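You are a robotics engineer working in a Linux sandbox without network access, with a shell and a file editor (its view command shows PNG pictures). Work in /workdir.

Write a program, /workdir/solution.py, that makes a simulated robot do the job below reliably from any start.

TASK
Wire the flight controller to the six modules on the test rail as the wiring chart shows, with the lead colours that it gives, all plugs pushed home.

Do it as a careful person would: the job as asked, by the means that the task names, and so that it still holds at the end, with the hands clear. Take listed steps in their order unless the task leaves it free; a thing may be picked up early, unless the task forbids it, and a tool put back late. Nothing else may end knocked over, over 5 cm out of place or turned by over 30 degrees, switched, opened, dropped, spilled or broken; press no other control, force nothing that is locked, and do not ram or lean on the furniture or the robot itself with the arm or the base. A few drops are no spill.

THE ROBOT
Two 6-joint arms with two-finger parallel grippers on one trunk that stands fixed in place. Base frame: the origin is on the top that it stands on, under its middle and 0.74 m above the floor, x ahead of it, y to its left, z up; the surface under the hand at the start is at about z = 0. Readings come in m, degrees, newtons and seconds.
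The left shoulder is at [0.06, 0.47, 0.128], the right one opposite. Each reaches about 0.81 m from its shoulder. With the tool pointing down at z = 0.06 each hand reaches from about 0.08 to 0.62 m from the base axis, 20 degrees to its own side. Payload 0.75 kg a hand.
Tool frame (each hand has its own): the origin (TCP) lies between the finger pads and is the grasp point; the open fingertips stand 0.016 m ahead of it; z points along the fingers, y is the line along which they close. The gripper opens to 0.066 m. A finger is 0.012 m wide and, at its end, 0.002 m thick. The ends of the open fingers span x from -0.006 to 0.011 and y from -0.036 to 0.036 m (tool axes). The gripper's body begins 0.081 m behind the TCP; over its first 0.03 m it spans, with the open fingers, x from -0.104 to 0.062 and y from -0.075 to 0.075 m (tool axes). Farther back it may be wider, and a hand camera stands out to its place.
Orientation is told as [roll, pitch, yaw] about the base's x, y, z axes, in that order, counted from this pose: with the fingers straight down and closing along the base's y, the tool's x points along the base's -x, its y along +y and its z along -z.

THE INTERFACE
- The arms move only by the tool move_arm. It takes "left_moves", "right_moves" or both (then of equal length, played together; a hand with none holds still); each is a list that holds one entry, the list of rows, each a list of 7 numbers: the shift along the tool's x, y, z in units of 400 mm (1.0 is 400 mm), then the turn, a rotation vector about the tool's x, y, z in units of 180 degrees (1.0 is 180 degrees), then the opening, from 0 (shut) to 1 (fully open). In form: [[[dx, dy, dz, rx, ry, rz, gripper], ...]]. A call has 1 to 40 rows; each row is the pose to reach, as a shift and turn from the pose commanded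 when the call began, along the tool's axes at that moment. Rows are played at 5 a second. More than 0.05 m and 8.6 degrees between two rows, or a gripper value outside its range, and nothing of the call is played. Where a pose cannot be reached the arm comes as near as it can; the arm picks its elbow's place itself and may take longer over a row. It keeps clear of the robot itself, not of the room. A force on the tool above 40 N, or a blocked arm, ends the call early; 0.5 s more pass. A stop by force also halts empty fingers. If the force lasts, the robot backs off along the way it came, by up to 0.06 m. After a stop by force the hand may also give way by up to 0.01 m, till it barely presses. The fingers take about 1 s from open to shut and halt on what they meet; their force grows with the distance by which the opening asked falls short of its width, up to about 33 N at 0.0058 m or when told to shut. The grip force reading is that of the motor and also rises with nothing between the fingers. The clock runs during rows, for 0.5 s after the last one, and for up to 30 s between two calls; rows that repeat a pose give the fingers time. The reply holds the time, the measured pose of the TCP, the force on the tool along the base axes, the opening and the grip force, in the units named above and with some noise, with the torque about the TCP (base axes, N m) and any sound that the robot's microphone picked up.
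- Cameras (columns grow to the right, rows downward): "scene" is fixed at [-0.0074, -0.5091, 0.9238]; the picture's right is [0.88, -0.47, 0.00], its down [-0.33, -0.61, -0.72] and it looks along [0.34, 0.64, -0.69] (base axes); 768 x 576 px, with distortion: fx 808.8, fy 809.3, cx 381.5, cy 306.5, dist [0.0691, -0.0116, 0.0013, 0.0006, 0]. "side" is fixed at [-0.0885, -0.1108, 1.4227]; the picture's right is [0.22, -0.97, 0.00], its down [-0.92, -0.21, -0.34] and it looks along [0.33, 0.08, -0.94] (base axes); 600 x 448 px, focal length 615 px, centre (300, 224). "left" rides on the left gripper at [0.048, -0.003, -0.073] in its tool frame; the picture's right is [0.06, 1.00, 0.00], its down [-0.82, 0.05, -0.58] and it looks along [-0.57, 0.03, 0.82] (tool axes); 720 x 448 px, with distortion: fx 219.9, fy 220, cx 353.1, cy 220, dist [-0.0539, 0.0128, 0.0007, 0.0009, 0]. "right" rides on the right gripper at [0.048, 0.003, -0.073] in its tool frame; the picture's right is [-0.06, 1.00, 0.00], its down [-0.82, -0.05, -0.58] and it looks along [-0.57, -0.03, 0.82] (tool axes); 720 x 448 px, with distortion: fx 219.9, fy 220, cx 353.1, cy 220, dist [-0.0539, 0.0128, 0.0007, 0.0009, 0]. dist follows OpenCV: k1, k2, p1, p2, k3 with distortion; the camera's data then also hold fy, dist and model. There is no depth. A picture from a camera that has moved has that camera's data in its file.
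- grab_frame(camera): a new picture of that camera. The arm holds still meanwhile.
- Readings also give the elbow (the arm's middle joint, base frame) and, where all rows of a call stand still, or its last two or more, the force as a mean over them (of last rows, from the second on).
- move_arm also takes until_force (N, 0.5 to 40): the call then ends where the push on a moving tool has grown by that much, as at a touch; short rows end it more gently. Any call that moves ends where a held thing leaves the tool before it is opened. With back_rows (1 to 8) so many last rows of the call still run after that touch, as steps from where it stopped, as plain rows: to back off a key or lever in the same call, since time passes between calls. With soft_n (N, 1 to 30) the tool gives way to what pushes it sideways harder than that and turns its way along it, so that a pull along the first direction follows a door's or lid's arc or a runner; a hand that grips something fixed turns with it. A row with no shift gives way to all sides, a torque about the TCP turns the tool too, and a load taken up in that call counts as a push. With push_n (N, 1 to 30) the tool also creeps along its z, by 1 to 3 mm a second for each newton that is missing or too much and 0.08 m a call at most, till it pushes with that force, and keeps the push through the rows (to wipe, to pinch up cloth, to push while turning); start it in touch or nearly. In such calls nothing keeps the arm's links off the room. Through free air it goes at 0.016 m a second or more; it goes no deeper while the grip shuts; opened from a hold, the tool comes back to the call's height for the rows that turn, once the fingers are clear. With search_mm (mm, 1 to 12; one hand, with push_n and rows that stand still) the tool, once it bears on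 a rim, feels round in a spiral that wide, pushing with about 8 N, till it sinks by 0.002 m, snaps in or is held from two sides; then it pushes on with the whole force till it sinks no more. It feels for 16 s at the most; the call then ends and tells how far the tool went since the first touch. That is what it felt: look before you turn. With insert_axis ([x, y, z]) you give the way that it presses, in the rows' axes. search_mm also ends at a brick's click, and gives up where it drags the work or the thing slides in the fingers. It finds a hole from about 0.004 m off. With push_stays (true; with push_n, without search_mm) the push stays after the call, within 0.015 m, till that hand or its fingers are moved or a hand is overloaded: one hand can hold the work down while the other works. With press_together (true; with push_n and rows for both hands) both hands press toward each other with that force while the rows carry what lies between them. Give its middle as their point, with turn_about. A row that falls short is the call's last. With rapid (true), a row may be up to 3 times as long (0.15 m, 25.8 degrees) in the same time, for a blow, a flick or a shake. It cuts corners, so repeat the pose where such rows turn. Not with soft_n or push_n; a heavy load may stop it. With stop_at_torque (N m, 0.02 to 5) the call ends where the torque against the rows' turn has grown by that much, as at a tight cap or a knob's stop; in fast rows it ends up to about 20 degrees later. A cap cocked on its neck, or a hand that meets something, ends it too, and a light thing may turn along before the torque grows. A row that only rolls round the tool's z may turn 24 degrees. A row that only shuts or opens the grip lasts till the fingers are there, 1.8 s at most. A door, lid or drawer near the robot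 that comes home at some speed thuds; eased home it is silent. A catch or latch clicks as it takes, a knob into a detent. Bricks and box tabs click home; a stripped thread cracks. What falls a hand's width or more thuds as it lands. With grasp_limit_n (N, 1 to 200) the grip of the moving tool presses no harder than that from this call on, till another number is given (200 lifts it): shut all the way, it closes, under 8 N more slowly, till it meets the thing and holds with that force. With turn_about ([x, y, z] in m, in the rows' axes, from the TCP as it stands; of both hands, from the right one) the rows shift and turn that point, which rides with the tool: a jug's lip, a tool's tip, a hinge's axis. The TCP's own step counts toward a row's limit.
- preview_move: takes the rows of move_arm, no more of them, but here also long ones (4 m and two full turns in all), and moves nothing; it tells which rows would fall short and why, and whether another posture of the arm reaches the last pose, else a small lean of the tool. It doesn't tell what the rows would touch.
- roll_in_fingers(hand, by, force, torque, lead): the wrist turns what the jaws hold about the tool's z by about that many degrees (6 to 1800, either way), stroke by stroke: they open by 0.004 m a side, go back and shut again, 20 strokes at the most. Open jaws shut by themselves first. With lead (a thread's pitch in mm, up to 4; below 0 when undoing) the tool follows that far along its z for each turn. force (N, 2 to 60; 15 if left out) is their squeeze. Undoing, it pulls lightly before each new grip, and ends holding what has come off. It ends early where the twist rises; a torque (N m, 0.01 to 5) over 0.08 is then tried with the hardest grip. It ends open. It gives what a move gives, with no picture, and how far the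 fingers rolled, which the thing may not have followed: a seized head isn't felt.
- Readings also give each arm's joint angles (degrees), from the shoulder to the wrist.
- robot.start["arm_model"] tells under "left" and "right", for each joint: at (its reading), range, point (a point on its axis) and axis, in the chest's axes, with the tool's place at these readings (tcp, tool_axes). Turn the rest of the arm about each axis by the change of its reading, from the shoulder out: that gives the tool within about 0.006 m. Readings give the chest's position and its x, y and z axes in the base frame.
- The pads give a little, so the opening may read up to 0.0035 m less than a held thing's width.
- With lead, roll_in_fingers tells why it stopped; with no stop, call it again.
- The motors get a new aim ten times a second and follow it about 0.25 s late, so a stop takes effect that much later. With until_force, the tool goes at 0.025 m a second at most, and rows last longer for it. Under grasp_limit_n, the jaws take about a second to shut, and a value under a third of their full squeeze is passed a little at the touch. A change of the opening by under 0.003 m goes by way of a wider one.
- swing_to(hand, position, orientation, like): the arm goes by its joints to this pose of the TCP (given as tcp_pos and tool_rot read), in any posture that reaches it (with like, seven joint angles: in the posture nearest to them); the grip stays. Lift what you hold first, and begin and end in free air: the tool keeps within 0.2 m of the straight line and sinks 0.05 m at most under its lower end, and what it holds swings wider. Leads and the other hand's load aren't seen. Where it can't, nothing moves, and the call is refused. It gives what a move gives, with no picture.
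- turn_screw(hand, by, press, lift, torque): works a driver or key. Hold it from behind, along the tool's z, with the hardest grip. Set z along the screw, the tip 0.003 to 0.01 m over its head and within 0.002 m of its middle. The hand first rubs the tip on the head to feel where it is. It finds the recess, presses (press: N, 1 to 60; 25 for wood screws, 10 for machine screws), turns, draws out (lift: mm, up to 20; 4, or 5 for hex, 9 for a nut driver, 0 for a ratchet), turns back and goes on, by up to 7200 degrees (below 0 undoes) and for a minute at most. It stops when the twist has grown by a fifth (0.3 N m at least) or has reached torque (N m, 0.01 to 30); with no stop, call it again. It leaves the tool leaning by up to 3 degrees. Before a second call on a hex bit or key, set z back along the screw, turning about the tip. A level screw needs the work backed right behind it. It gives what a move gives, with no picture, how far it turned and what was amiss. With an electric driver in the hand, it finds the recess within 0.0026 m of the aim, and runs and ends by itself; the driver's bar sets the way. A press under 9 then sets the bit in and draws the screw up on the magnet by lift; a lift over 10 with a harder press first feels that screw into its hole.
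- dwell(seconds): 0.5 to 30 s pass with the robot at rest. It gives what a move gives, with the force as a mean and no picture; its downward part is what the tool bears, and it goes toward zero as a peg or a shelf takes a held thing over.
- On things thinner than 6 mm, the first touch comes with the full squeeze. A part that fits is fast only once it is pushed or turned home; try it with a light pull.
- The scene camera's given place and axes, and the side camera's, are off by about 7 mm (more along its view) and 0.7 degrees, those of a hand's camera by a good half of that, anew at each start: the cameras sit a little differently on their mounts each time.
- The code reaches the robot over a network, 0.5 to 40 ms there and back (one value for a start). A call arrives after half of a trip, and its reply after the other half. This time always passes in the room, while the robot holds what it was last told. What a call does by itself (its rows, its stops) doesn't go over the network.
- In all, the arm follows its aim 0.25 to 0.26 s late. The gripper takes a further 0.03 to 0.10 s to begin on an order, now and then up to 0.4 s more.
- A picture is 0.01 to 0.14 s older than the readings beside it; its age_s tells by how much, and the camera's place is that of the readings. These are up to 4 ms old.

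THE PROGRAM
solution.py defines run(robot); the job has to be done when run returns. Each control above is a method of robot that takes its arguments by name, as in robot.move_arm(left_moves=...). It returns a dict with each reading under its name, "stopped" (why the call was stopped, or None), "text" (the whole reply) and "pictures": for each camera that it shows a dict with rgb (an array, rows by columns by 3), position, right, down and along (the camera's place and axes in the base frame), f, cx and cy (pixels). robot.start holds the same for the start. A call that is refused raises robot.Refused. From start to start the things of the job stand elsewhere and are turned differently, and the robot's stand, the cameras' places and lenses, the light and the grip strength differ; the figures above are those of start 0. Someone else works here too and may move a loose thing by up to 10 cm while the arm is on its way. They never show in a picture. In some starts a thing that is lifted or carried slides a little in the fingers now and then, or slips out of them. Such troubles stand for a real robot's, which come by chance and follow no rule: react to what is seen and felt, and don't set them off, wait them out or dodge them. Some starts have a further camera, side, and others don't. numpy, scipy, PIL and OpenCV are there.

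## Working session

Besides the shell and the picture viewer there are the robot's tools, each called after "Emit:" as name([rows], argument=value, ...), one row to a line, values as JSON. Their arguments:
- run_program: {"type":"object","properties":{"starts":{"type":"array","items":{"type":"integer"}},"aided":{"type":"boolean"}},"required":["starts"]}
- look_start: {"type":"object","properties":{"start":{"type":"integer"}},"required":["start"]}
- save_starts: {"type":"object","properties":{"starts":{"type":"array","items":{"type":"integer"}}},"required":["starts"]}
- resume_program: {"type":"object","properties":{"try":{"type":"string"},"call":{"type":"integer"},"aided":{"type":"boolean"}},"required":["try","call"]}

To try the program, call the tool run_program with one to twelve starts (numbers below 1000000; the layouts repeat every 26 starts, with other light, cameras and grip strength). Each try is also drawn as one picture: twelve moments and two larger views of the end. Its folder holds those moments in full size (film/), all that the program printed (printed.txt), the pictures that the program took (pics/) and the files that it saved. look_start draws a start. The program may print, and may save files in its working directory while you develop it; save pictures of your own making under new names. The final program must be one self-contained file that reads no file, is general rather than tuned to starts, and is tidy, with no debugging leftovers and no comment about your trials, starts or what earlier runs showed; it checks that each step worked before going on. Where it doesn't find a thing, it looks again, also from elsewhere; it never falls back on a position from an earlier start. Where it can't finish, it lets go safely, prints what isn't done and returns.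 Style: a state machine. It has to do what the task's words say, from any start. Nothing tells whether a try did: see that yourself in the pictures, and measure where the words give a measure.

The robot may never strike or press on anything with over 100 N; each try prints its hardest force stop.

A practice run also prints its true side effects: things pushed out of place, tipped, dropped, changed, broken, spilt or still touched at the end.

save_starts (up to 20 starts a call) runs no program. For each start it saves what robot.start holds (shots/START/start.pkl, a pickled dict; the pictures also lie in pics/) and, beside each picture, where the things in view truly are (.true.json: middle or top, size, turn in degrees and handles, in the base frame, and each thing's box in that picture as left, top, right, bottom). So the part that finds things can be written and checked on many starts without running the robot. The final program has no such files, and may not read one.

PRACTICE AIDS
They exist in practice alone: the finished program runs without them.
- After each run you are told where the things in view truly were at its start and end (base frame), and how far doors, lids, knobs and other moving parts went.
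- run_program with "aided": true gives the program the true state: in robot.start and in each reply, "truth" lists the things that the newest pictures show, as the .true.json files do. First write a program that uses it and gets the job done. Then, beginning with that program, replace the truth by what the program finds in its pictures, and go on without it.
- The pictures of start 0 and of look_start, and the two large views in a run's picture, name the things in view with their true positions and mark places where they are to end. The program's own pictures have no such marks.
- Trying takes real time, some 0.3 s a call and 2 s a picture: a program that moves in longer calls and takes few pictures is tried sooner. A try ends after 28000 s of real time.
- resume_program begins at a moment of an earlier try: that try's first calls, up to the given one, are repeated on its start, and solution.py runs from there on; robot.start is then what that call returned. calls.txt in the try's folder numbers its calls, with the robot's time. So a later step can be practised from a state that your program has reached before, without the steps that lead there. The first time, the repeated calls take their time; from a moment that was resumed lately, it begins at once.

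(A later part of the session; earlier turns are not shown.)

```bash
cd /workdir; cat src/40* src/50* src/55* src/60*
```

```text
# --------------------------------------------------------------------------- self-calibration

def features_of(picture):
    if picture.features is None:
        mask = cv2.erode((picture.clear > 0).astype(np.uint8), np.ones((11, 11)))
        sift = cv2.SIFT_create(contrastThreshold=0.02, enable_precise_upscale=True)
        keys, words = sift.detectAndCompute(cv2.cvtColor(picture.rgb, cv2.COLOR_RGB2GRAY), mask)
        small = [k for k, key in enumerate(keys) if key.size < 9]
        picture.features = (np.array([keys[k].pt for k in small]), words[small]) if len(small) > 2 else ([], [])
    return picture.features


def feature_tracks(pictures, poses):
    """Features seen in three pictures or more: for each sighting its picture, its track and its pixel."""
    found = [features_of(picture) for picture in pictures]
    first = np.cumsum([0] + [len(pixels) for pixels, _ in found])
    usable = [i for i, (pixels, _) in enumerate(found) if len(pixels)]
    rays = {i: pictures[i].rays(found[i][0]) @ poses[i][:3, :3].T for i in usable}
    links = [(0, 0)]
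    for i, j in itertools.combinations(usable, 2):
        for best, second in cv2.BFMatcher().knnMatch(found[i][1], found[j][1], 2):
            if best.distance < 0.72 * second.distance:
                normal = np.cross(poses[j][:3, 3] - poses[i][:3, 3], rays[i][best.queryIdx])
                if abs(normal @ rays[j][best.trainIdx]) < 0.06 * np.linalg.norm(normal):
                    links.append((first[i] + best.queryIdx, first[j] + best.trainIdx))
    graph = coo_matrix((np.ones(len(links)), np.array(links).T), shape=(first[-1] + 1,) * 2)
    track = connected_components(graph, directed=False)[1][:-1]
    shot = np.repeat(np.arange(len(pictures)), np.diff(first))
    counts = np.zeros((len(track) + 1, len(pictures)), int)
    np.add.at(counts, (track, shot), 1)
    keep = ((counts.sum(1) >= 3) & (counts.max(1) == 1))[track]
    pixels = np.concatenate([np.reshape(pixels, (-1, 2)) for pixels, _ in found])
    return shot[keep], np.unique(track[keep], return_inverse=True)[1], pixels[keep]


def summed(index, values):
    total = np.zeros((index.max() + 1,) + values.shape[1:])
    np.add.at(total, index, values)
    return total


def calibrate(arm):
    """Bundle adjustment of the survey pictures: finds the joints' offsets and how the camera sits on the hand.

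    Leaves the points that it found in arm.room (base frame). False if the pictures don't bear it out."""
    pictures, errors = arm.survey, arm.errors.copy()

    def poses_with(values):
        return np.array([picture.pose_with(values) for picture in pictures])

    def misses(poses, points):
        seen = np.einsum("nji,nj->ni", poses[shot, :3, :3], points[track] - poses[shot, :3, 3])
        return pictures[0].pixels(seen) - pixels

    poses = poses_with(errors)
    shot, track, pixels = feature_tracks(pictures, poses)
    if len(shot) < 150:
        return False
    rays = np.einsum("nij,nj->ni", poses[shot, :3, :3], pictures[0].rays(pixels))
    across = np.eye(3) - rays[:, :, None] * rays[:, None, :]
    points = np.linalg.solve(summed(track, across) + 1e-9 * np.eye(3), summed(track, across @ poses[shot, :3, 3:]))[..., 0]
    far = np.linalg.norm(points[track] - poses[shot, :3, 3], axis=1)
    wild = summed(track, (np.linalg.norm(misses(poses, points), axis=1) > 18) | (far > 0.8) | (far < 0.03)) > 0
    keep = ~wild[track]
    if keep.sum() < 150:
        return False
    shot, track, pixels, points = shot[keep], (np.cumsum(~wild) - 1)[track[keep]], pixels[keep], points[~wild]

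    for step in range(18):
        miss = misses(poses, points)
        weight = 4 / (1 + (miss ** 2).sum(1) / max(0.3, 5 * 0.75 ** step) ** 2)
        by_error = np.stack([misses(poses_with(errors + d), points) - miss for d in 1e-6 * np.eye(12)], -1) / 1e-6
        by_point = np.stack([misses(poses, points + d) - miss for d in 1e-6 * np.eye(3)], -1) / 1e-6
        weighted = (by_point * weight[:, None, None]).transpose(0, 2, 1)
        own = np.linalg.inv(summed(track, weighted @ by_point) + 10 * np.eye(3))
        mixed, pull = summed(track, weighted @ by_error), summed(track, weighted @ miss[..., None])
        normal = (np.einsum("n,nai,naj->ij", weight, by_error, by_error) + np.diag(ERROR_SPREAD ** -2.0)
                  - np.einsum("pai,paj->ij", mixed, own @ mixed))
        slope = (np.einsum("n,nai,na->i", weight, by_error, miss) + errors / ERROR_SPREAD ** 2
                 - np.einsum("pai,pa->i", mixed, (own @ pull)[..., 0]))
        change = -np.linalg.solve(normal, slope)
        errors, points = errors + change, points - (own @ (pull + mixed @ change[:, None]))[..., 0]
        poses = poses_with(errors)

    miss = np.linalg.norm(misses(poses, points), axis=1)
    trace("note", f"calibrate {arm.name} {len(pictures)} pics {len(miss)} obs med {np.median(miss):.3f} dq {np.degrees(errors[:9]).round(2)} {(errors[9:]*1000).round(1)}")  #dev
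    if np.median(miss) > 0.6:
        return False
    arm.errors, arm.room = errors, points[summed(track, miss > 1) == 0]
    for picture in pictures:
        picture.refresh()
    return True


# --------------------------------------------------------------------------- the rail

def on_rail(points, margin=0.0):
    return (points[..., 0] > -margin) & (points[..., 0] < RAIL_DEPTH + margin) & (np.abs(points[..., 1]) < RAIL_END + margin)


def paleness(picture):
    return picture.rgb.min(2).astype(np.float32)


def socket_pattern(size, margin):
    """A socket's dark mouth in its pale rim, at so many metres a pixel."""
    half = np.ceil((SOCKET_RIM / 2 + margin) / size).astype(int)
    y, z = np.meshgrid(*[np.abs(np.arange(-n, n + 1)) * size for n in half])

    def inside(extent):
        return np.clip((extent[0] / 2 - y) / size + 0.5, 0, 1) * np.clip((extent[1] / 2 - z) / size + 0.5, 0, 1)

    pattern = 0.25 + 0.75 * inside(SOCKET_RIM) - 0.85 * inside(SOCKET_MOUTH)
    return cv2.GaussianBlur(pattern.astype(np.float32), (0, 0), 0.0005 / size, borderType=cv2.BORDER_REPLICATE)


def spot_controller(picture):
    """The best match to the controller's row of numbered sockets: its score, and the rail's frame in the arm's."""
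    size, best = 0.001, (0.0, None)
    face = np.full((31, 175), 0.25, np.float32)
    socket = socket_pattern(size, 0.001)
    rows, columns = np.array(socket.shape) // 2
    for number, y in enumerate(PORT_Y, 1):
        column = int(round(87 - y / size))
        face[23 - rows:24 + rows, column - columns:column + columns + 1] = socket
        digit = np.zeros((31 * 4, 175 * 4), np.uint8)
        cv2.putText(digit, str(number), (4 * column - 20, 58), cv2.FONT_HERSHEY_SIMPLEX, 2.0, 255, 7)
        face += cv2.resize(digit, face.shape[::-1], interpolation=cv2.INTER_AREA) / np.float32(255)
    face = cv2.GaussianBlur(face, (0, 0), 0.8)
    pale, (x0, y0, _) = paleness(picture), picture.pose[:3, 3]
    for yaw in (-9, -6, -3, 0, 3, 6, 9):
        for ahead in np.arange(0.06, 0.34, 0.005):
            frame = pose(euler(0, 0, yaw), (x0, y0, 0)) @ pose(place=(ahead, 0, 0))
            points = apply(frame, grid((0, 0.25, SOCKET_Z + 0.043), (0, -size, 0), (0, 0, -size), 500, 71))
            scores = cv2.matchTemplate(picture.sample(pale, points), face, cv2.TM_CCOEFF_NORMED)
            _, score, _, (column, row) = cv2.minMaxLoc(scores)
            if score > best[0]:
                best = score, pose(frame[:3, :3], points[row + 23, column + 87] - [0, 0, SOCKET_Z])
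    return best


def sight_sockets(picture):
    """The points of the rail's face where something shows that looks like a socket."""
    size, eye = 0.0004, picture.pose[:3, 3]
    pattern = socket_pattern(size, 0.0002)
    points = grid((0, eye[1] + 0.16, SOCKET_Z + 0.04), (0, -size, 0), (0, 0, -size), 800, 200)
    where = picture.project(points)
    scores = cv2.matchTemplate(read_at(paleness(picture), where), pattern, cv2.TM_CCOEFF_NORMED)
    hidden = (read_at(picture.clear, where) < 0.99).astype(np.float32)
    hidden = cv2.matchTemplate(hidden, np.ones_like(pattern), cv2.TM_CCORR) > 0.5
    peaks = (scores > 0.55) & (scores >= cv2.dilate(scores, np.ones((15, 15)))) & ~hidden
    marks = []
    for row, column in np.argwhere(peaks[1:-1, 1:-1]) + 1:
        offset = [0, vertex(*scores[row, column - 1:column + 2]), vertex(*scores[row - 1:row + 2, column])]
        marks.append(points[row + pattern.shape[0] // 2, column + pattern.shape[1] // 2] - size * np.array(offset))
    return [mark for mark in marks if -eye[0] / ((mark - eye) ** 2).sum() > 2.6]


def set_frame(arm, frame):
    arm.frame = frame
    for picture in arm.survey:
        picture.refresh()


def on_face(eyes, marks, change):
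    """Where the rays from eyes through marks meet the rail's face after a change of the frame."""
    start, ray = apply(change, eyes), (marks - eyes) @ change[:3, :3].T
    return (start - ray * start[:, :1] / ray[:, :1])[:, 1:]


def vote_on_rail(eyes, marks):
    """The change of the frame that brings the most marks onto sockets."""
    best, cell = (0, np.eye(4)), 0.0015
    for yaw, ahead in itertools.product(np.arange(-9, 9.1, 0.5), np.arange(-0.03, 0.031, 0.003)):
        change = pose(euler(0, 0, yaw), marks.mean(0) + (ahead, 0, 0)) @ pose(place=-marks.mean(0))
        y, z = on_face(eyes, marks, change).T
        votes, by_y, by_z = np.histogram2d((SOCKET_Y - y[:, None]).ravel(), np.repeat(SOCKET_Z - z, len(SOCKET_Y)),
                                           (np.arange(-0.075, 0.075, cell), np.arange(-0.015, 0.015, cell)))
        _, count, _, (column, row) = cv2.minMaxLoc(cv2.GaussianBlur(votes, (0, 0), 1.2))
        if count > best[0]:
            best = count, shifted(change, (0, by_y[row] + cell / 2, by_z[column] + cell / 2))
    return best[1]


def fit_rail(arm):
    """Move the arm's frame till the sockets in its survey pictures lie where the rail has them. True if they do."""
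    foot = arm.points[0] * [1, 1, 0]
    for reach in (None, 0.004, 0.002):
        sightings = [(picture.pose[:3, 3], mark) for picture in arm.survey for mark in sight_sockets(picture)]
        if len(sightings) < 8:
            return False
        eyes, marks = np.array(sightings).transpose(1, 0, 2)
        if reach is None:
            set_frame(arm, vote_on_rail(eyes, marks) @ arm.frame)
            continue
        sockets = np.c_[SOCKET_Y[np.abs(marks[:, 1:2] - SOCKET_Y).argmin(1)], np.full(len(marks), SOCKET_Z)]
        near = np.linalg.norm(marks[:, 1:] - sockets, axis=1) < 1.5 * reach
        if near.sum() < 8:
            return False
        eyes, marks, sockets = eyes[near], marks[near], sockets[near]
        fineness = -eyes[:, :1] / ((marks - eyes) ** 2).sum(1)[:, None] / 0.002

        def misses(step):
            change = nudged(np.eye(4), step)
            return np.r_[((on_face(eyes, marks, change) - sockets) * fineness).ravel(), apply(change @ arm.frame, foot)[2] / 0.001]

        fit = least_squares(misses, np.zeros(6), loss="cauchy", f_scale=reach / 0.002, x_scale=0.001)
        set_frame(arm, nudged(np.eye(4), fit.x) @ arm.frame)
    good = np.hypot(*fit.fun[:-1].reshape(-1, 2).T) < 2
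    trace("note", f"rail {arm.name} {len(near)} seen {len(good)} near {good.sum()} good rms {fit.fun[:-1].reshape(-1, 2)[good].std(0).round(2)} frame {difference(inverse(arm.frame), np.eye(4)).round(4)}")  #dev
    return good.sum() >= 10 and len(set(sockets[good, 0])) >= 4


# --------------------------------------------------------------------------- colours

def ramp(value, low, high):
    return np.clip((value - low) / (high - low), 0, 1)


def tint(rgb):
    """Colour without brightness as a complex number: 0 for grey, its angle the hue."""
    rgb = np.asarray(rgb, np.float32) + 2
    red, green, blue = np.moveaxis(rgb / rgb.sum(-1, keepdims=True), -1, 0)
    return (red - (green + blue) / 2) + 1j * np.float32(0.866) * (green - blue)


def shades(picture):
    """For each pixel, how surely it shows each paint, something white or of metal, or something black."""
    if picture.layers is None:
        rgb = picture.rgb / picture.arm.white
        smooth = cv2.GaussianBlur(rgb, (0, 0), 0.5)
        colour, light = tint(smooth), smooth.mean(2)
        mat = picture.arm.mat
        is_mat = (np.abs(colour - mat) < 0.45 * abs(mat)) * picture.clear
        coarse = [cv2.resize(layer, None, fx=1 / 8, fy=1 / 8, interpolation=cv2.INTER_AREA) for layer in (light * is_mat, is_mat)]
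        near, weight = [cv2.GaussianBlur(layer, (0, 0), 1.5) + 0.02 * cv2.GaussianBlur(layer, (0, 0), 10) for layer in coarse]
        light = light / cv2.resize((near + 1e-3) / (weight + 1e-5), light.shape[::-1])
        layers = {}
        for name, (paint, spread) in PAINTS.items():
            share = (colour - 0.6 * mat) / (tint(paint) - 0.6 * mat)
            stray = np.abs(np.degrees(np.angle(share))) / spread
            layers[name] = ramp(np.abs(share), 0.25, 0.7) * ramp(stray, 1.3, 0.7) * ramp(light, 0.15, 0.3)
        grey = ramp((colour / mat).real, 0.9, 0.3)
        layers["white"] = ramp(light + 0.45 * grey, 1.25, 1.85) * ramp(np.abs(colour), 0.16, 0.09)
        layers["black"] = ramp(light, 0.75, 0.4) * ramp(np.abs(colour), 0.3, 0.15)
        picture.layers = {name: layer.astype(np.float32) for name, layer in layers.items()}
    return picture.layers


def learn_colours(arm):
    """The camera's colour cast from the brightest grey things behind the rail, and the tint of the bench."""
    behind = grid((0.06, 0.25, 0.0), (0, -0.005, 0), (0.003, 0, 0.005), 100, 50)
    bench = grid((-0.02, 0.25, 0.0), (0, -0.005, 0), (-0.005, 0, 0), 100, 50)
    seen = [np.concatenate([picture.sample(picture.rgb, points)[picture.sample(picture.clear, points) > 0.99]
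                            for picture in arm.survey]).astype(np.float32) for points in (behind, bench)]
    grey = seen[0][(np.abs(tint(seen[0])) < 0.1) & (seen[0].min(1) > 110) & (seen[0].max(1) < 250)]
    white = np.median(grey / grey.mean(1, keepdims=True), 0) if len(grey) else np.ones(3)
    arm.white = white.astype(np.float32)
    arm.mat = tint(np.median(seen[1], 0) / arm.white)
    trace("note", "colours", arm.white, arm.mat)  #dev


# --------------------------------------------------------------------------- plugs

def block(start, end, width, height, bevel):
    """Corners of a bevelled block that lies along x."""
    signs = np.array(list(itertools.product((-1, 1), repeat=3)))
    half = np.array([end - start, width, height]) / 2
    return np.concatenate([signs * (half - bevel * (1 - axis)) for axis in np.eye(3)]) + [(start + end) / 2, 0, 0]


def cone(start, end, first, last):
    angles = np.arange(10) * np.pi / 5
    return np.array([(x, r * np.cos(a), r * np.sin(a)) for x, r in ((start, first), (end, last)) for a in angles])


PARTS = {"shell": block(0.009, TIP, 0.0102, 0.0053, 0.0004), "body": block(-0.010, 0.010, 0.014, 0.010, 0.0009),
         "boot": cone(-0.010, -TIP, 0.0029, 0.002), "stub": cone(-TIP, -0.024, 0.00175, 0.00175)}


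class Outline:
    """The outline of one part of a plug in a picture."""

    def __init__(self, picture, plug, part):
        points = PARTS[part]
        pixels = picture.project(apply(plug, points))
        order = cv2.convexHull(pixels.astype(np.float32), returnPoints=False)[:, 0]
        self.part, self.points, self.pixels = part, points[order], pixels[order]
        along = np.roll(self.pixels, -1, 0) - self.pixels
        self.lengths = np.maximum(np.linalg.norm(along, axis=1), 1e-9)
        self.outward = along[:, ::-1] * [1, -1] / self.lengths[:, None]

    def depth(self, pixels):
        """How far pixels lie within it."""
        return ((self.pixels * self.outward).sum(1) - pixels @ self.outward.T).min(-1)

    def marks(self, spacing):
        """Points of the plug, spread evenly along the outline, with the way out at each."""
        ends = np.cumsum(self.lengths)
        way = np.arange(spacing / 2, ends[-1], spacing)
        side = np.searchsorted(ends, way)
        share = ((ends[side] - way) / self.lengths[side])[:, None]
        return self.points[side] * share + np.roll(self.points, -1, 0)[side] * (1 - share), self.outward[side]


def outlines(picture, plug):
    """The outlines of a plug's parts, the farthest part first. A shell that is in the rail has none."""
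    eye = apply(inverse(plug), picture.pose[:3, 3])[0]
    order = sorted(PARTS, key=lambda part: -max(PARTS[part][:, 0].min() - eye, eye - PARTS[part][:, 0].max()))
    sunk = on_rail(apply(plug, (TIP - 0.003, 0, 0)))
    return [Outline(picture, plug, part) for part in order if not (sunk and part == "shell")]


def shade_of(part, colour):
    return {"shell": "white", "boot": "black"}.get(part, colour)


def plug_edges(picture, colour, plug, reach):
    """Where the plug's outline truly shows, within reach pixels: points, ways out, pixels found, weights."""
    shapes, found = outlines(picture, plug), []
    steps = np.arange(-reach - 2, reach + 2.1, 0.5)
    for rank, shape in enumerate(shapes):
        points, outward = shape.marks(max(1.5, shape.lengths.sum() / 60))
        pixels = picture.project(apply(plug, points))
        keep = np.ones(len(points), bool)
        if shape.part == "stub":
            keep = points[:, 0] > PARTS["stub"][:, 0].max() - 1e-5
        for other_rank, other in enumerate(shapes):
            alike = shade_of(other.part, colour) == shade_of(shape.part, colour)
            if other_rank > rank or (alike and other is not shape):
                keep &= other.depth(pixels + outward) < 0
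        if not keep.any():
            continue
        points, outward = points[keep], outward[keep]
        lines = pixels[keep][:, None] + steps[:, None] * outward[:, None]
        shade = read_at(shades(picture)[shade_of(shape.part, colour)], lines)
        rgb = cv2.GaussianBlur(read_at(picture.rgb, lines).astype(np.float32), (5, 1), 1.0)
        slope = np.linalg.norm(rgb[:, 5:-3] - rgb[:, 3:-5], axis=2)
        drop = np.clip(shade[:, 1:-7] - shade[:, 7:-1], 0, 1)
        score = drop * slope / (1 + (steps[4:-4] / reach) ** 2)
        rows, best = np.arange(len(score)), np.clip(score.argmax(1), 1, score.shape[1] - 2)
        for _ in range(2):
            best = np.clip(best + slope[rows[:, None], best[:, None] + [-1, 0, 1]].argmax(1) - 1, 1, score.shape[1] - 2)
        offset = steps[4 + best] + 0.5 * np.array([vertex(*slope[k, b - 1:b + 2]) for k, b in enumerate(best)])
        edge = pixels[keep] + offset[:, None] * outward
        weight = (ramp(drop[rows, best], 0.2, 0.7) * ramp(slope[rows, best], 4, 25)
                  * (read_at(picture.clear_inside, edge) > 0.99) * (0.5 if shape.part == "boot" else 1))
        found.append((points, outward, edge, weight))
    return [np.concatenate(column) for column in zip(*found)] if found else None


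def agreement(picture, colour, plug):
    """Up to 1: whether body, shell and boot show where they should, and the paint ends there. None if out of sight."""
    shapes, layers = outlines(picture, plug), shades(picture)
    pixels = np.concatenate([shape.pixels for shape in shapes])
    low, high = pixels.min(0), pixels.max(0)
    size = np.linalg.norm(high - low)
    margin = 0.15 * size
    pixels = np.stack(np.meshgrid(*np.linspace(low - margin, high + margin, 44).T), -1).reshape(-1, 2)
    clear = read_at(picture.clear_inside, pixels) > 0.99
    depths = np.array([shape.depth(pixels) for shape in shapes])
    shown, weights = [], []
    for rank, shape in enumerate(shapes):
        inside = (depths[rank] > 0.01 * size) & (depths[rank + 1:] < -0.01 * size).all(0)
        if shape.part == "body":
            body = depths[rank]
            if (inside & clear).sum() < 0.6 * max(inside.sum(), 1):
                return None
        if shape.part != "stub" and (inside & clear).sum() >= 3:
            shown.append(read_at(layers[shade_of(shape.part, colour)], pixels[inside & clear]).mean())
            weights.append({"body": 0.55, "shell": 0.3, "boot": 0.15}[shape.part])
    rim = clear & (body > -0.09 * size) & (depths.max(0) < -0.02 * size - 0.5)
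    spill = read_at(layers[colour], pixels[rim]).mean() if rim.any() else 0
    return float(np.average(shown, weights=weights) - 0.7 * spill) if shown else None


def fit_plug(pictures, colour, start, spread, reaches=(0.004, 0.002, 0.001, 0.001)):
    """The pose near start that explains the pictures best, and its agreement with them.

    spread tells how far it may be off along and about the plug's own axes."""
    step, spread = np.zeros(6), np.asarray(spread)

    def plug(values):
        return start @ nudged(np.eye(4), values * spread)

    for reach in reaches:
        views = []
        for picture in pictures:
            scale = picture.focal[0] / np.linalg.norm((picture.pose - plug(step))[:3, 3])
            pixels = max(2, round(reach * scale))
            edges = picture.shows(plug(step)[:3, 3]) and plug_edges(picture, colour, plug(step), pixels)
            if edges:
                views.append((picture, 0.25 * pixels, *edges))
        if not views:
            return start, 0.0
        tolerance = np.concatenate([np.full(len(view[2]), view[1]) for view in views])
        weight = np.concatenate([view[5] for view in views])

        def misses(values):
            trial = plug(values)
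            return np.concatenate([((picture.project(apply(trial, points)) - edge) * outward).sum(1)
                                   for picture, _, points, outward, edge, _ in views])

        miss = misses(step)
        slopes = np.stack([misses(step + d) - miss for d in 1e-3 * np.eye(6)], 1) / 1e-3
        change = np.zeros(6)
        for slack in (3, 1.5, 1, 1):
            trust = weight / (1 + ((miss + slopes @ change) / (slack * tolerance)) ** 2) / (2 * tolerance) ** 2
            change = -np.linalg.solve((slopes.T * trust) @ slopes + np.eye(6), (slopes.T * trust) @ miss + step)
        step = step + change
    scores = [agreement(view[0], colour, plug(step)) for view in views]
    return plug(step), float(np.mean([score for score in scores if score is not None] or [0]))


def heading_of(plug):
    return bearing(plug[:2, 0])


def upright(plug):
    """A plug is the same either way up: its pose with z upward."""
    return plug if plug[2, 2] >= 0 else plug @ pose(euler(180, 0, 0))


def roll_of(plug):
    return np.degrees(np.arctan2(upright(plug)[2, 1], upright(plug)[2, 2]))


def boot_of(plug):
    return apply(plug, (-TIP, 0, 0))


def in_socket(plug):
    tip = apply(plug, (TIP, 0, 0))
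    return tip[0] > -0.001 and abs(tip[2] - SOCKET_Z) < 0.004 and np.abs(tip[1] - SOCKET_Y).min() < 0.004


def seated(socket, gap=0.0):
    """The pose of a plug that is home in a socket, or so far short of that."""
    return pose(place=(-BODY_HALF[0] - gap, SOCKET_Y[socket], SOCKET_Z))
```

```bash
cd /workdir; cat src/62* src/65* src/70* src/75*
```

```text
# --------------------------------------------------------------------------- the leads on the bench

class Plan:
    """The bench from above, put together from pictures: a layer for each lead's colour and one for black."""

    def __init__(self, pictures, margin):
        self.pictures, self.margin, self.corner = pictures, margin, np.array([0.02, BENCH_END + 0.035]) + margin
        rows, columns = ((2 * self.corner + (BENCH_DEPTH, 0)) / (4 * PLAN_STEP)).astype(int)
        points = grid((*(self.corner - 1.5 * PLAN_STEP), PLAN_Z), (0, -4 * PLAN_STEP, 0), (-4 * PLAN_STEP, 0, 0), columns, rows)

        def fine(layer):
            return cv2.resize(layer.astype(np.float32), None, fx=4, fy=4)

        names, total = (*LEADS, "black"), 1e-30
        layers = np.zeros((len(names), 4 * rows, 4 * columns), np.float32)
        for picture in pictures:
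            where = fine(picture.project(points))
            weight = (read_at(picture.clear, where) > 0.99) * fine(sharpness(picture, points) ** 12)
            total = total + weight
            for layer, name in zip(layers, names):
                layer += weight * read_at(shades(picture)[name], where)
        self.layers = dict(zip(names, layers / total * fine(~on_rail(points, 0.008))))

    def at(self, layer, points):
        return read_at(layer, ((self.corner - np.asarray(points)[..., :2]) / PLAN_STEP)[..., ::-1])

    def peaks(self, layer, least, spacing):
        """The places where a layer is highest, the highest first."""
        peaks = (layer > least) & (layer >= cv2.dilate(layer, np.ones((round(spacing / PLAN_STEP),) * 2)))
        return (self.corner - PLAN_STEP * np.argwhere(peaks))[np.argsort(-layer[peaks])]

    def stuck_plugs(self, colour, sockets):
        """The plugs of a colour that stick in these sockets without being home."""
        fits = [fit_plug(best_views(self.pictures, start), colour, start, LOOSE_SPREAD) for start in (seated(socket, 0.003) for socket in sockets)]
        return [upright(plug) for plug, score in fits if score > 0.6 and in_socket(plug)]

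    def plugs(self, colour, taken):
        """The plugs of a colour that lie about, but for those at the taken places; the surest first."""
        places = self.peaks(cv2.GaussianBlur(self.layers[colour], (0, 0), 0.0045 / PLAN_STEP), 0.5, 0.013)
        probes = [(colour, 0.45, [(x, y, 0) for x in (-0.007, 0, 0.007) for y in (-0.004, 0.004)]),
                  ("white", 0.3, [(x, y, 0) for x in (0.013, 0.016) for y in (-0.003, 0.003)]),
                  ("black", 0.25, [(x, 0, 0) for x in (-0.0135, -0.016)]),
                  (colour, 0.15, [(x, 0, 0) for x in (-0.025, -0.030)]),
                  (colour, -0.4, [(x, y, 0) for x in (-0.008, 0.008) for y in (-0.013, 0.013)] + [(0.03, 0, 0)])]
        trials = np.array([pose(euler(0, 0, yaw)) @ pose(place=(x, y, 0))
                           for yaw in range(0, 360, 10) for x in (-0.008, -0.004, 0, 0.004) for y in (-0.007, -0.003, 0, 0.003, 0.007)])
        starts = []
        for place in places[places[:, 0] < self.margin][:40]:
            place = np.r_[place, BODY_HALF[2]]
            scores = sum(weight * self.at(self.layers[name], (trials[:, :3, :3] @ np.transpose(spots)).transpose(0, 2, 1)
                                          + trials[:, None, :3, 3] + place).mean(1) for name, weight, spots in probes)
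            for _ in range(2):
                best = scores.argmax()
                starts.append((scores[best], shifted(trials[best], place)))
                scores[np.linalg.norm(trials[:, :3, 3] - trials[best, :3, 3], axis=1) < 0.012] = 0
        found, taken = [], list(taken)
        for likeness, start in sorted(starts, key=lambda item: -item[0])[:8]:
            if likeness > 0.45 and all(np.linalg.norm(start[:2, 3] - place) > 0.009 for place in taken):
                views = best_views(self.pictures, start)
                plug, score = fit_plug(views, colour, start, LYING_SPREAD)
                if 0.3 < score < 0.8:
                    plug, score = fit_plug(views, colour, plug, LOOSE_SPREAD)
                if score > 0.55 and all(np.linalg.norm(plug[:2, 3] - place) > 0.009 for place in taken):
                    found.append((score, upright(plug)))
                    taken.append(plug[:2, 3])
        trace("note", "plugs", colour, *[f"{show(plug)} {score:.2f};" for score, plug in found])  #dev
        return [plug for _, plug in sorted(found, key=lambda item: -item[0])]

    def follow(self, colour, start, headings):
        """The likeliest course of a cable from a point on, a point for each step, and how plainly each step shows."""
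        layer = cv2.GaussianBlur(self.layers[colour], (0, 0), 0.001 / PLAN_STEP)
        turns, headings = np.radians([-40, -25, -14, -6, 0, 6, 14, 25, 40]), np.radians(headings)
        courses, gains = np.tile(start[:2], (len(headings), 1, 1)), np.zeros((len(headings), 1))
        for _ in range(CABLE_STEPS):
            angles = headings[:, None] + turns
            steps = CABLE_STEP * np.stack([np.cos(angles), np.sin(angles)], -1)
            ends = courses[:, -1, None] + steps
            gain = sum(np.minimum(self.at(layer, ends - share * steps), 0.7) for share in (0, 0.5)) / 1.4 - 0.8 * turns ** 2
            order = np.argsort(-(gains.sum(1)[:, None] + gain).ravel())
            cells = np.c_[ends.reshape(-1, 2) / 0.0015, angles.ravel() / 0.15].round().astype(int) @ [1000003, 1009, 1]
            best = order[np.sort(np.unique(cells[order], return_index=True)[1])[:150]]
            courses, ends = courses[best // len(turns)], ends.reshape(-1, 1, 2)[best]
            again = ((courses - ends) ** 2).sum(2).min(1) < 0.0035 ** 2
            courses, headings = np.concatenate([courses, ends], 1), angles.ravel()[best]
            gains = np.c_[gains[best // len(turns)], np.where(again, -0.2, gain.ravel()[best])]
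        best = gains.sum(1).argmax()
        return courses[best], gains[best]

    def glimpse(self, colour):
        """The longest piece of a cable that shows on the bench; no points if there is none."""
        thin = cv2.morphologyEx(self.layers[colour], cv2.MORPH_TOPHAT, np.ones((7, 7)))
        places = self.peaks(cv2.GaussianBlur(thin, (0, 0), 0.002 / PLAN_STEP), 0.15, 0.06)
        pieces = [shown_part(*self.follow(colour, place, range(0, 360, 20))) for place in places[on_bench(places, self.margin)][:6]]
        piece = max(pieces, key=len, default=[])
        if len(piece) > 8:
            piece = shown_part(*self.follow(colour, piece[-4], [bearing(piece[-6] - piece[-4])]))
        return piece if len(piece) > 8 else np.zeros((0, 2))


def shown_part(course, gains):
    """A course as far as its cable shows without a long gap."""
    total = np.cumsum(np.minimum(gains, 0.6) - 0.25)
    lost = np.flatnonzero(np.maximum.accumulate(total) - total > 1.6)
    return course[:1 + total[:lost[0] if len(lost) else None].argmax()]


def on_bench(points, margin=0.0):
    """Whether points lie on the part of the bench that serves for the work, or within a margin of it."""
    return (points[..., 0] > -BENCH_DEPTH - margin) & (points[..., 0] < margin - 0.01) & (np.abs(points[..., 1]) < BENCH_END + margin)


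def best_views(pictures, plug):
    place = plug[:3, 3]
    clear = [picture for picture in pictures if picture.shows(place) and picture.sample(picture.clear, place[None]) > 0.99]
    return sorted(clear, key=lambda picture: -sharpness(picture, place))[:2]


def sharpness(picture, points):
    """How finely a picture shows the bench at these points; 1 from 0.25 m straight above."""
    return picture.pose[2, 3] / ((points - picture.pose[:3, 3]) ** 2).sum(-1) / 4


def plug_points(plug):
    return apply(plug, [(x, y, 0) for x in (-0.009, -0.003, 0.003, 0.009, 0.015) for y in (-0.005, 0, 0.005)])[:, :2]


def distances(these, those):
    """For each of these points the distance to the nearest of those."""
    return cdist(these[..., :2], those[..., :2]).min(1, initial=1.0)


class Lead:
    """What a plan tells of one lead. Its course runs from its first end, which is a loose one if any is in sight."""

    def __init__(self, plan, colour, sockets, home):
        self.colour, self.sockets = colour, sorted(sockets, key=lambda socket: -SOCKET_Y[socket])
        self.open = [socket for socket in self.sockets if socket not in home]
        fixed, self.plugs = [seated(socket) for socket in sockets if socket in home], []
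        if self.open:
            self.plugs = plan.stuck_plugs(colour, self.open)
            self.plugs = (self.plugs + plan.plugs(colour, [plug[:2, 3] for plug in fixed + self.plugs]))[:len(self.open)]
        self.ends = self.plugs + fixed
        self.course = self.trace_cable(plan)
        self.points = np.concatenate([self.course, *map(plug_points, self.ends)])
        self.showing = plan.at(plan.layers[colour], self.course) if len(self.course) else np.zeros(0)

    def trace_cable(self, plan):
        found = [plan.follow(self.colour, boot_of(end), [heading_of(end) + 180]) for end in self.ends]
        if len(found) < 2:
            return shown_part(*found[0]) if found else plan.glimpse(self.colour)
        ways = []
        for (course, gains), other, way in zip(found, self.ends[::-1], (1, -1)):
            misses = distances(course[-12:], boot_of(other)[None])
            ways.append((gains.mean() - min(0.4, 6 * misses.min()), course[:len(course) - 11 + misses.argmin()][::way]))
        trace("note", "course", self.colour, *[round(way[0], 2) for way in ways])  #dev
        return max(ways, key=lambda way: way[0])[1]

    def winding(self):
        """Half turns of its cable once both plugs point at the rail: 1 or -1 without a curl, 1 if its first end is the left."""
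        first, last = map(heading_of, self.ends)
        angles = np.unwrap(np.r_[first + 180, bearing(np.diff(self.course, axis=0)), last], period=360)
        return round((angles[-1] - angles[0] + first - last) / 180)

    def loop(self):
        """Points around the room that it takes once it is wired."""
        left, right = SOCKET_Y[self.sockets]
        half, y = CABLE_LENGTH / 2 - 0.005, np.linspace(right - 0.012, left + 0.012, 9)
        depth = np.sqrt(max(half ** 2 - (left - right) ** 2 / 4, 0) * np.maximum(1 - ((y - y.mean()) / (half + 0.01)) ** 2, 0))
        return np.c_[np.r_[0, boot_of(seated(0))[0] - depth, 0], np.r_[y[0], y, y[-1]]]


# --------------------------------------------------------------------------- the chart

def mosaic(pictures, points):
    """The colour at each point of a grid: the median of the pictures that show it, NaN where none does."""
    stack = []
    for picture in pictures:
        clear = picture.sample(cv2.erode(picture.clear, np.ones((7, 7))), points) > 0.99
        stack.append(np.where(clear[..., None], picture.sample(picture.rgb, points) / picture.arm.white, np.inf))
    stack = np.sort(np.array(stack, np.float32), 0)
    count = np.isfinite(stack).sum(0)
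    return np.where(count > 0, np.take_along_axis(stack, np.maximum(count[None] - 1, 0) // 2, 0)[0], np.nan)


def chart_plane(points):
    """The leaning board behind the rail: its frame, with x to the right and y down. None if there is none."""
    points = points[(points[:, 0] > RAIL_DEPTH) & (points[:, 0] < 0.35) & (np.abs(points[:, 1]) < RAIL_END) & (points[:, 2] > 0.03)]
    if len(points) < 12:
        return None
    terms = np.c_[np.ones(len(points)), points[:, 1:]]
    picks = np.random.default_rng(0).integers(len(points), size=(300, 3))
    near = max((np.abs(terms @ np.linalg.lstsq(terms[pick], points[pick, 0])[0] - points[:, 0]) < 0.003 for pick in picks), key=sum)
    if near.sum() < 10:
        return None
    foot, by_y, by_z = np.linalg.lstsq(terms[near], points[near, 0])[0]
    normal, right = np.array([1, -by_y, -by_z]), np.array([-by_y, -1, 0])
    axes = np.array([right, np.cross(normal, right), normal])
    return pose((axes / np.linalg.norm(axes, axis=1)[:, None]).T, (foot, 0, 0))


def usual_colour(patch):
    """The colour that most of a patch has, lettering aside. None if too little of it was seen."""
    colours = patch.reshape(-1, 3)
    colours = colours[np.isfinite(colours[:, 0])]
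    if len(colours) < max(10, 0.3 * patch.size / 3):
        return None
    colours = colours[::1 + len(colours) // 400]
    alike = np.linalg.norm(colours[:, None] - colours, axis=2) < 25
    return np.median(colours[alike[alike.sum(1).argmax()]], 0)


def pair_up(these, those):
    """For each of these colours the index of its like among those, or None if one has no like."""
    if any(colour is None for colour in [*these, *those]):
        return None
    looks = []
    for colours in (np.array(these), np.array(those)):
        colour, light = tint(colours), colours.max(1) / colours.max()
        strength = ramp(np.abs(colour), 0.08, 0.2)
        looks.append(np.c_[strength * np.cos(np.angle(colour)), strength * np.sin(np.angle(colour)), (1 - strength) * (light - 0.5)])
    unlike = np.linalg.norm(looks[0][:, None] - looks[1], axis=2)
    rows, columns = linear_sum_assignment(unlike)
    trace("note", "pair", columns, unlike[rows, columns].round(2))  #dev
    return columns if unlike[rows, columns].max() < 0.5 else None


def read_chart(arm):
    """The wiring as {lead colour: (controller socket, module socket)}, or None if the pictures don't tell it."""
    board = chart_plane(apply(arm.frame, arm.room))
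    if board is None:
        return None
    flat = mosaic([picture for picture in arm.survey if picture.pose[2, 3] > 0.2],
                  apply(board, grid((-0.3, -0.4, 0), (0.001, 0, 0), (0, 0.001, 0), 600, 390)))
    colour = tint(np.nan_to_num(flat))
    green = (np.abs(colour) > 0.12) & (np.abs(np.angle(colour / tint(CONTROLLER_PAINT))) < 0.5)
    band = cv2.morphologyEx(green.astype(np.uint8), cv2.MORPH_CLOSE, np.ones((9, 25)))
    boxes = cv2.connectedComponentsWithStats(cv2.morphologyEx(band, cv2.MORPH_OPEN, np.ones((15, 15))))[2][1:]
    boxes = [box for box in boxes if 2.5 * box[2] < box[3] and box[3] > 120 and box[4] > 0.7 * box[2] * box[3]]
    trace("note", "band", boxes)  #dev
    if len(boxes) != 1:
        return None
    left, top, width, height, _ = boxes[0]
    rows, half = np.round(top + (np.arange(6) + 0.5) * height / 6).astype(int), int(height / 6 * 0.36)
    right = left + width + 8
    painted = np.mean(np.abs(colour[np.r_[rows - half + 2, rows + half - 2], right:]) > 0.15, 0) > 0.3
    start, columns = right + painted.argmax(), right + np.flatnonzero(painted[:painted.argmax() + 3 * half * 3])
    if start < right + 30:
        return None
    stripes = [usual_colour(flat[row - 2:row + 3, right:start - 8]) for row in rows]
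    labels = [usual_colour(flat[row - half:row + half, columns]) for row in rows]
    near = [picture for picture in arm.survey if picture.pose[2, 3] < 0.2]
    modules = [usual_colour(mosaic([picture for picture in near if abs(picture.pose[1, 3] - y) < 0.12],
                                   grid((0, y + 0.017, SOCKET_Z + 0.008), (0, -0.001, 0), (0, 0, -0.001), 35, 18))) for y in MODULE_Y]
    leads = pair_up(stripes, [np.array(PAINTS[name][0] if name in PAINTS else (220, 220, 220)) for name in LEADS])
    ends = pair_up(labels, modules)
    if leads is None or ends is None:
        return None
    return {LEADS[lead]: (port, len(PORT_Y) + int(end)) for port, (lead, end) in enumerate(zip(leads, ends))}


# --------------------------------------------------------------------------- finding the rail

# Views as (x, y, z, tilt, yaw): the first ones in the base frame, high over the bench; the near ones at the rail.
REST = {"left": (0.28, 0.47, 0.22, 0, 0), "right": (0.30, -0.36, 0.22, 0, 0)}
FIRST_VIEWS = {
    "left": [(0.36, 0.40, 0.22, 15, -20), (0.30, 0.32, 0.16, 25, 0), (0.40, 0.30, 0.22, 0, 0), (0.41, 0.17, 0.22, 10, 0),
             (0.38, 0.08, 0.20, 10, 0), (0.41, 0.20, 0.15, 10, 0), (0.30, 0.20, 0.24, 35, 0), (0.24, 0.25, 0.15, 20, 10)],
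    "right": [(0.36, -0.20, 0.25, 15, 30), (0.30, -0.10, 0.18, 25, 15), (0.41, -0.10, 0.15, 15, 0),
              (0.33, -0.03, 0.19, 10, -10), (0.38, 0.02, 0.14, 25, 35), (0.32, 0.07, 0.15, 30, 45),
              (0.33, -0.02, 0.22, 35, 35)]}
NEAR_VIEWS = {
    "left": [(-0.10, 0.005, 0.10, 35, 30), (-0.06, -0.115, 0.14, 20, 25), (-0.03, -0.175, 0.075, 25, 0),
             (-0.03, -0.095, 0.075, 25, 0), (-0.03, 0.005, 0.075, 25, 0), (-0.10, 0.085, 0.10, 35, -30),
             (-0.03, 0.105, 0.075, 25, 0), (-0.03, 0.195, 0.075, 25, 0), (-0.04, 0.185, 0.12, 25, -15)],
    "right": [(-0.06, -0.13, 0.09, 25, 30), (-0.04, -0.17, 0.075, 25, 10), (-0.03, -0.215, 0.075, 25, 0),
              (-0.10, -0.235, 0.09, 35, -25), (-0.03, -0.275, 0.075, 25, 0), (-0.06, -0.30, 0.09, 30, 30)]}


def view_pose(view):
    return hand_pose(view[:3], *view[3:])


def take_views(arm, views):
    for view in views:
        if arm.reaches(view_pose(view)) and arm.move(view_pose(view), rest=1):
            arm.survey.append(arm.look())
        else:  #dev
            trace("note", "view missed", view)  #dev


def find_rail(arm):
    """Look over the bench, calibrate the arm and tie its frame to the rail. True if that worked."""
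    set_frame(arm, np.eye(4))
    count = len(arm.survey)
    take_views(arm, FIRST_VIEWS[arm.name])
    if not calibrate(arm):
        return False
    score, rail = max((spot_controller(picture) for picture in arm.survey[max(count, len(arm.survey) - 3):]), key=lambda found: found[0])
    trace("note", "controller", score, rail[:3, 3])  #dev
    if score < 0.55:
        return False
    set_frame(arm, inverse(rail))
    take_views(arm, NEAR_VIEWS[arm.name])
    if not (calibrate(arm) and fit_rail(arm)):
        return False
    learn_colours(arm)
    return True


# --------------------------------------------------------------------------- where a hand fits

CHART_BOX = (pose(euler(0, 30, 0), (0.07, 0, 0)), (0, -0.21, 0), (0.03, 0.235, 0.32))


def hand_points(opening):
    """Points on the fingers, the camera and the gripper's body, in tool axes."""
    points = [(x, side * (opening / 2 + y), FINGER_END[2] - up)
              for up in (0, 0.005, 0.01, 0.017, 0.025, 0.035, 0.045, 0.056) for side in (1, -1)
              for x in np.linspace(-0.0025 - 0.1 * up, 0.0085 + 0.18 * up, 3) for y in np.linspace(0, 0.002 + 0.57 * up, 3)]
    points += itertools.product((0.035, 0.05, 0.065), (-0.02, 0, 0.02), (-0.062,))
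    points += itertools.product((-0.02, 0.02), (-0.075, -0.04, 0.04, 0.075), (-0.05,))
    points += itertools.product((-0.104, -0.06), (-0.035, 0, 0.035), (-0.081, -0.11))
    return np.array(points)


def gap_to(points, frame, low, high):
    """The least distance from some points to a box; below 0 if one lies within it."""
    local = apply(inverse(frame), points)
    beyond = np.maximum(np.subtract(low, local), local - high)
    return float(np.min(np.linalg.norm(np.maximum(beyond, 0), axis=1) + np.minimum(beyond.max(1), 0)))


def has_room(arms, hand, opening, plugs=()):
    """Whether the hand, there and on its way down, stays off the rail, the chart, the robot and these plugs.

    The cable of a plug in a socket is off the bench for some way: a finger on it would draw the plug."""
    points = apply(hand, hand_points(opening))
    points = np.concatenate([points + [0, 0, up] for up in (0, 0.008, 0.016, 0.024)])
    gaps = [gap_to(points, np.eye(4), *box) for box in RAIL_BOXES] + [gap_to(points, *CHART_BOX)]
    gaps += [gap_to(points, plug, (-0.06 if in_socket(plug) else -TIP, -0.007, -0.005), (0.012, 0.007, 0.005)) for plug in plugs]
    gaps += [distances(points, place[None]).min() - radius for place, radius in posts(arms)]
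    return min(gaps) > 0


def posts(arms):
    """The robot's trunk and the feet of its arms, as places on the bench with their radii."""
    return [(arms[0].frame[:2, 3], TRUNK_RADIUS)] + [(arm.shoulder[:2], FOOT_RADIUS) for arm in arms]


def fingers_at(place, tilt, yaw):
    """The hand's pose with the middle of its fingers' ends at a place."""
    return hand_pose(place, tilt, yaw) @ pose(place=-FINGER_END)


def grasp_on(plug, tilt, floor=0.0013):
    """The hand's pose with its fingers on both sides of a plug's body, their ends at least so far over the bench."""
    place = apply(plug, (-0.002, 0, 0))
    place[2] = max(place[2] - 0.002, floor + 0.0052 * np.sin(np.radians(abs(tilt))))
    return fingers_at(place, tilt, heading_of(plug))


def cable_beside(picture, plug):
    """Whether a cable lies where the fingers would close on a plug."""
    sides = np.concatenate([grid((-0.0085, side * 0.0095, 0), (0.001, 0, 0), (0, side * 0.001, 0), 14, 7) for side in (1, -1)])
    points = apply(pose(euler(0, 0, heading_of(plug)), (*plug[:2, 3], CABLE_RADIUS)), sides)
    paint = np.max([picture.sample(shades(picture)[colour] * picture.clear, points) for colour in LEADS], 0)
    trace("note", "beside", (paint > 0.5).sum())  #dev
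    return (paint > 0.5).sum() > 3


def cable_over(picture, colour, plug):
    """Whether a cable of another colour lies on a plug."""
    top = apply(plug, grid((-0.015, -0.005, BODY_HALF[2]), (0.001, 0, 0), (0, 0.001, 0), 24, 11))
    top = top[np.abs(apply(inverse(plug), top)[..., 1]) < np.interp(apply(inverse(plug), top)[..., 0], (-0.010, -0.009), (0.0012, 0.006))]
    paint = np.max([picture.sample(shades(picture)[other], top) for other in LEADS if other != colour], 0)
    trace("note", "over", (paint > 0.6).mean().round(2))  #dev
    return (paint > 0.6).mean() > 0.08


def cable_aside(picture, colour, place, yaw):
    """How far a cable lies to the left of a place, across a direction. None if it isn't there."""
    across = np.arange(-0.016, 0.0161, 0.0005)
    points = apply(pose(euler(0, 0, yaw), (*place, CABLE_RADIUS)), grid((-0.003, across[0], 0), (0, 0.0005, 0), (0.001, 0, 0), len(across), 7))
    paint = np.convolve(picture.sample(shades(picture)[colour], points).mean(0), np.ones(5) / 5, "same")
    best = (paint - 25 * np.abs(across)).argmax()
    trace("note", "aside", across[best].round(4), paint[best].round(2))  #dev
    return across[best] if paint[best] > 0.25 else None
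```

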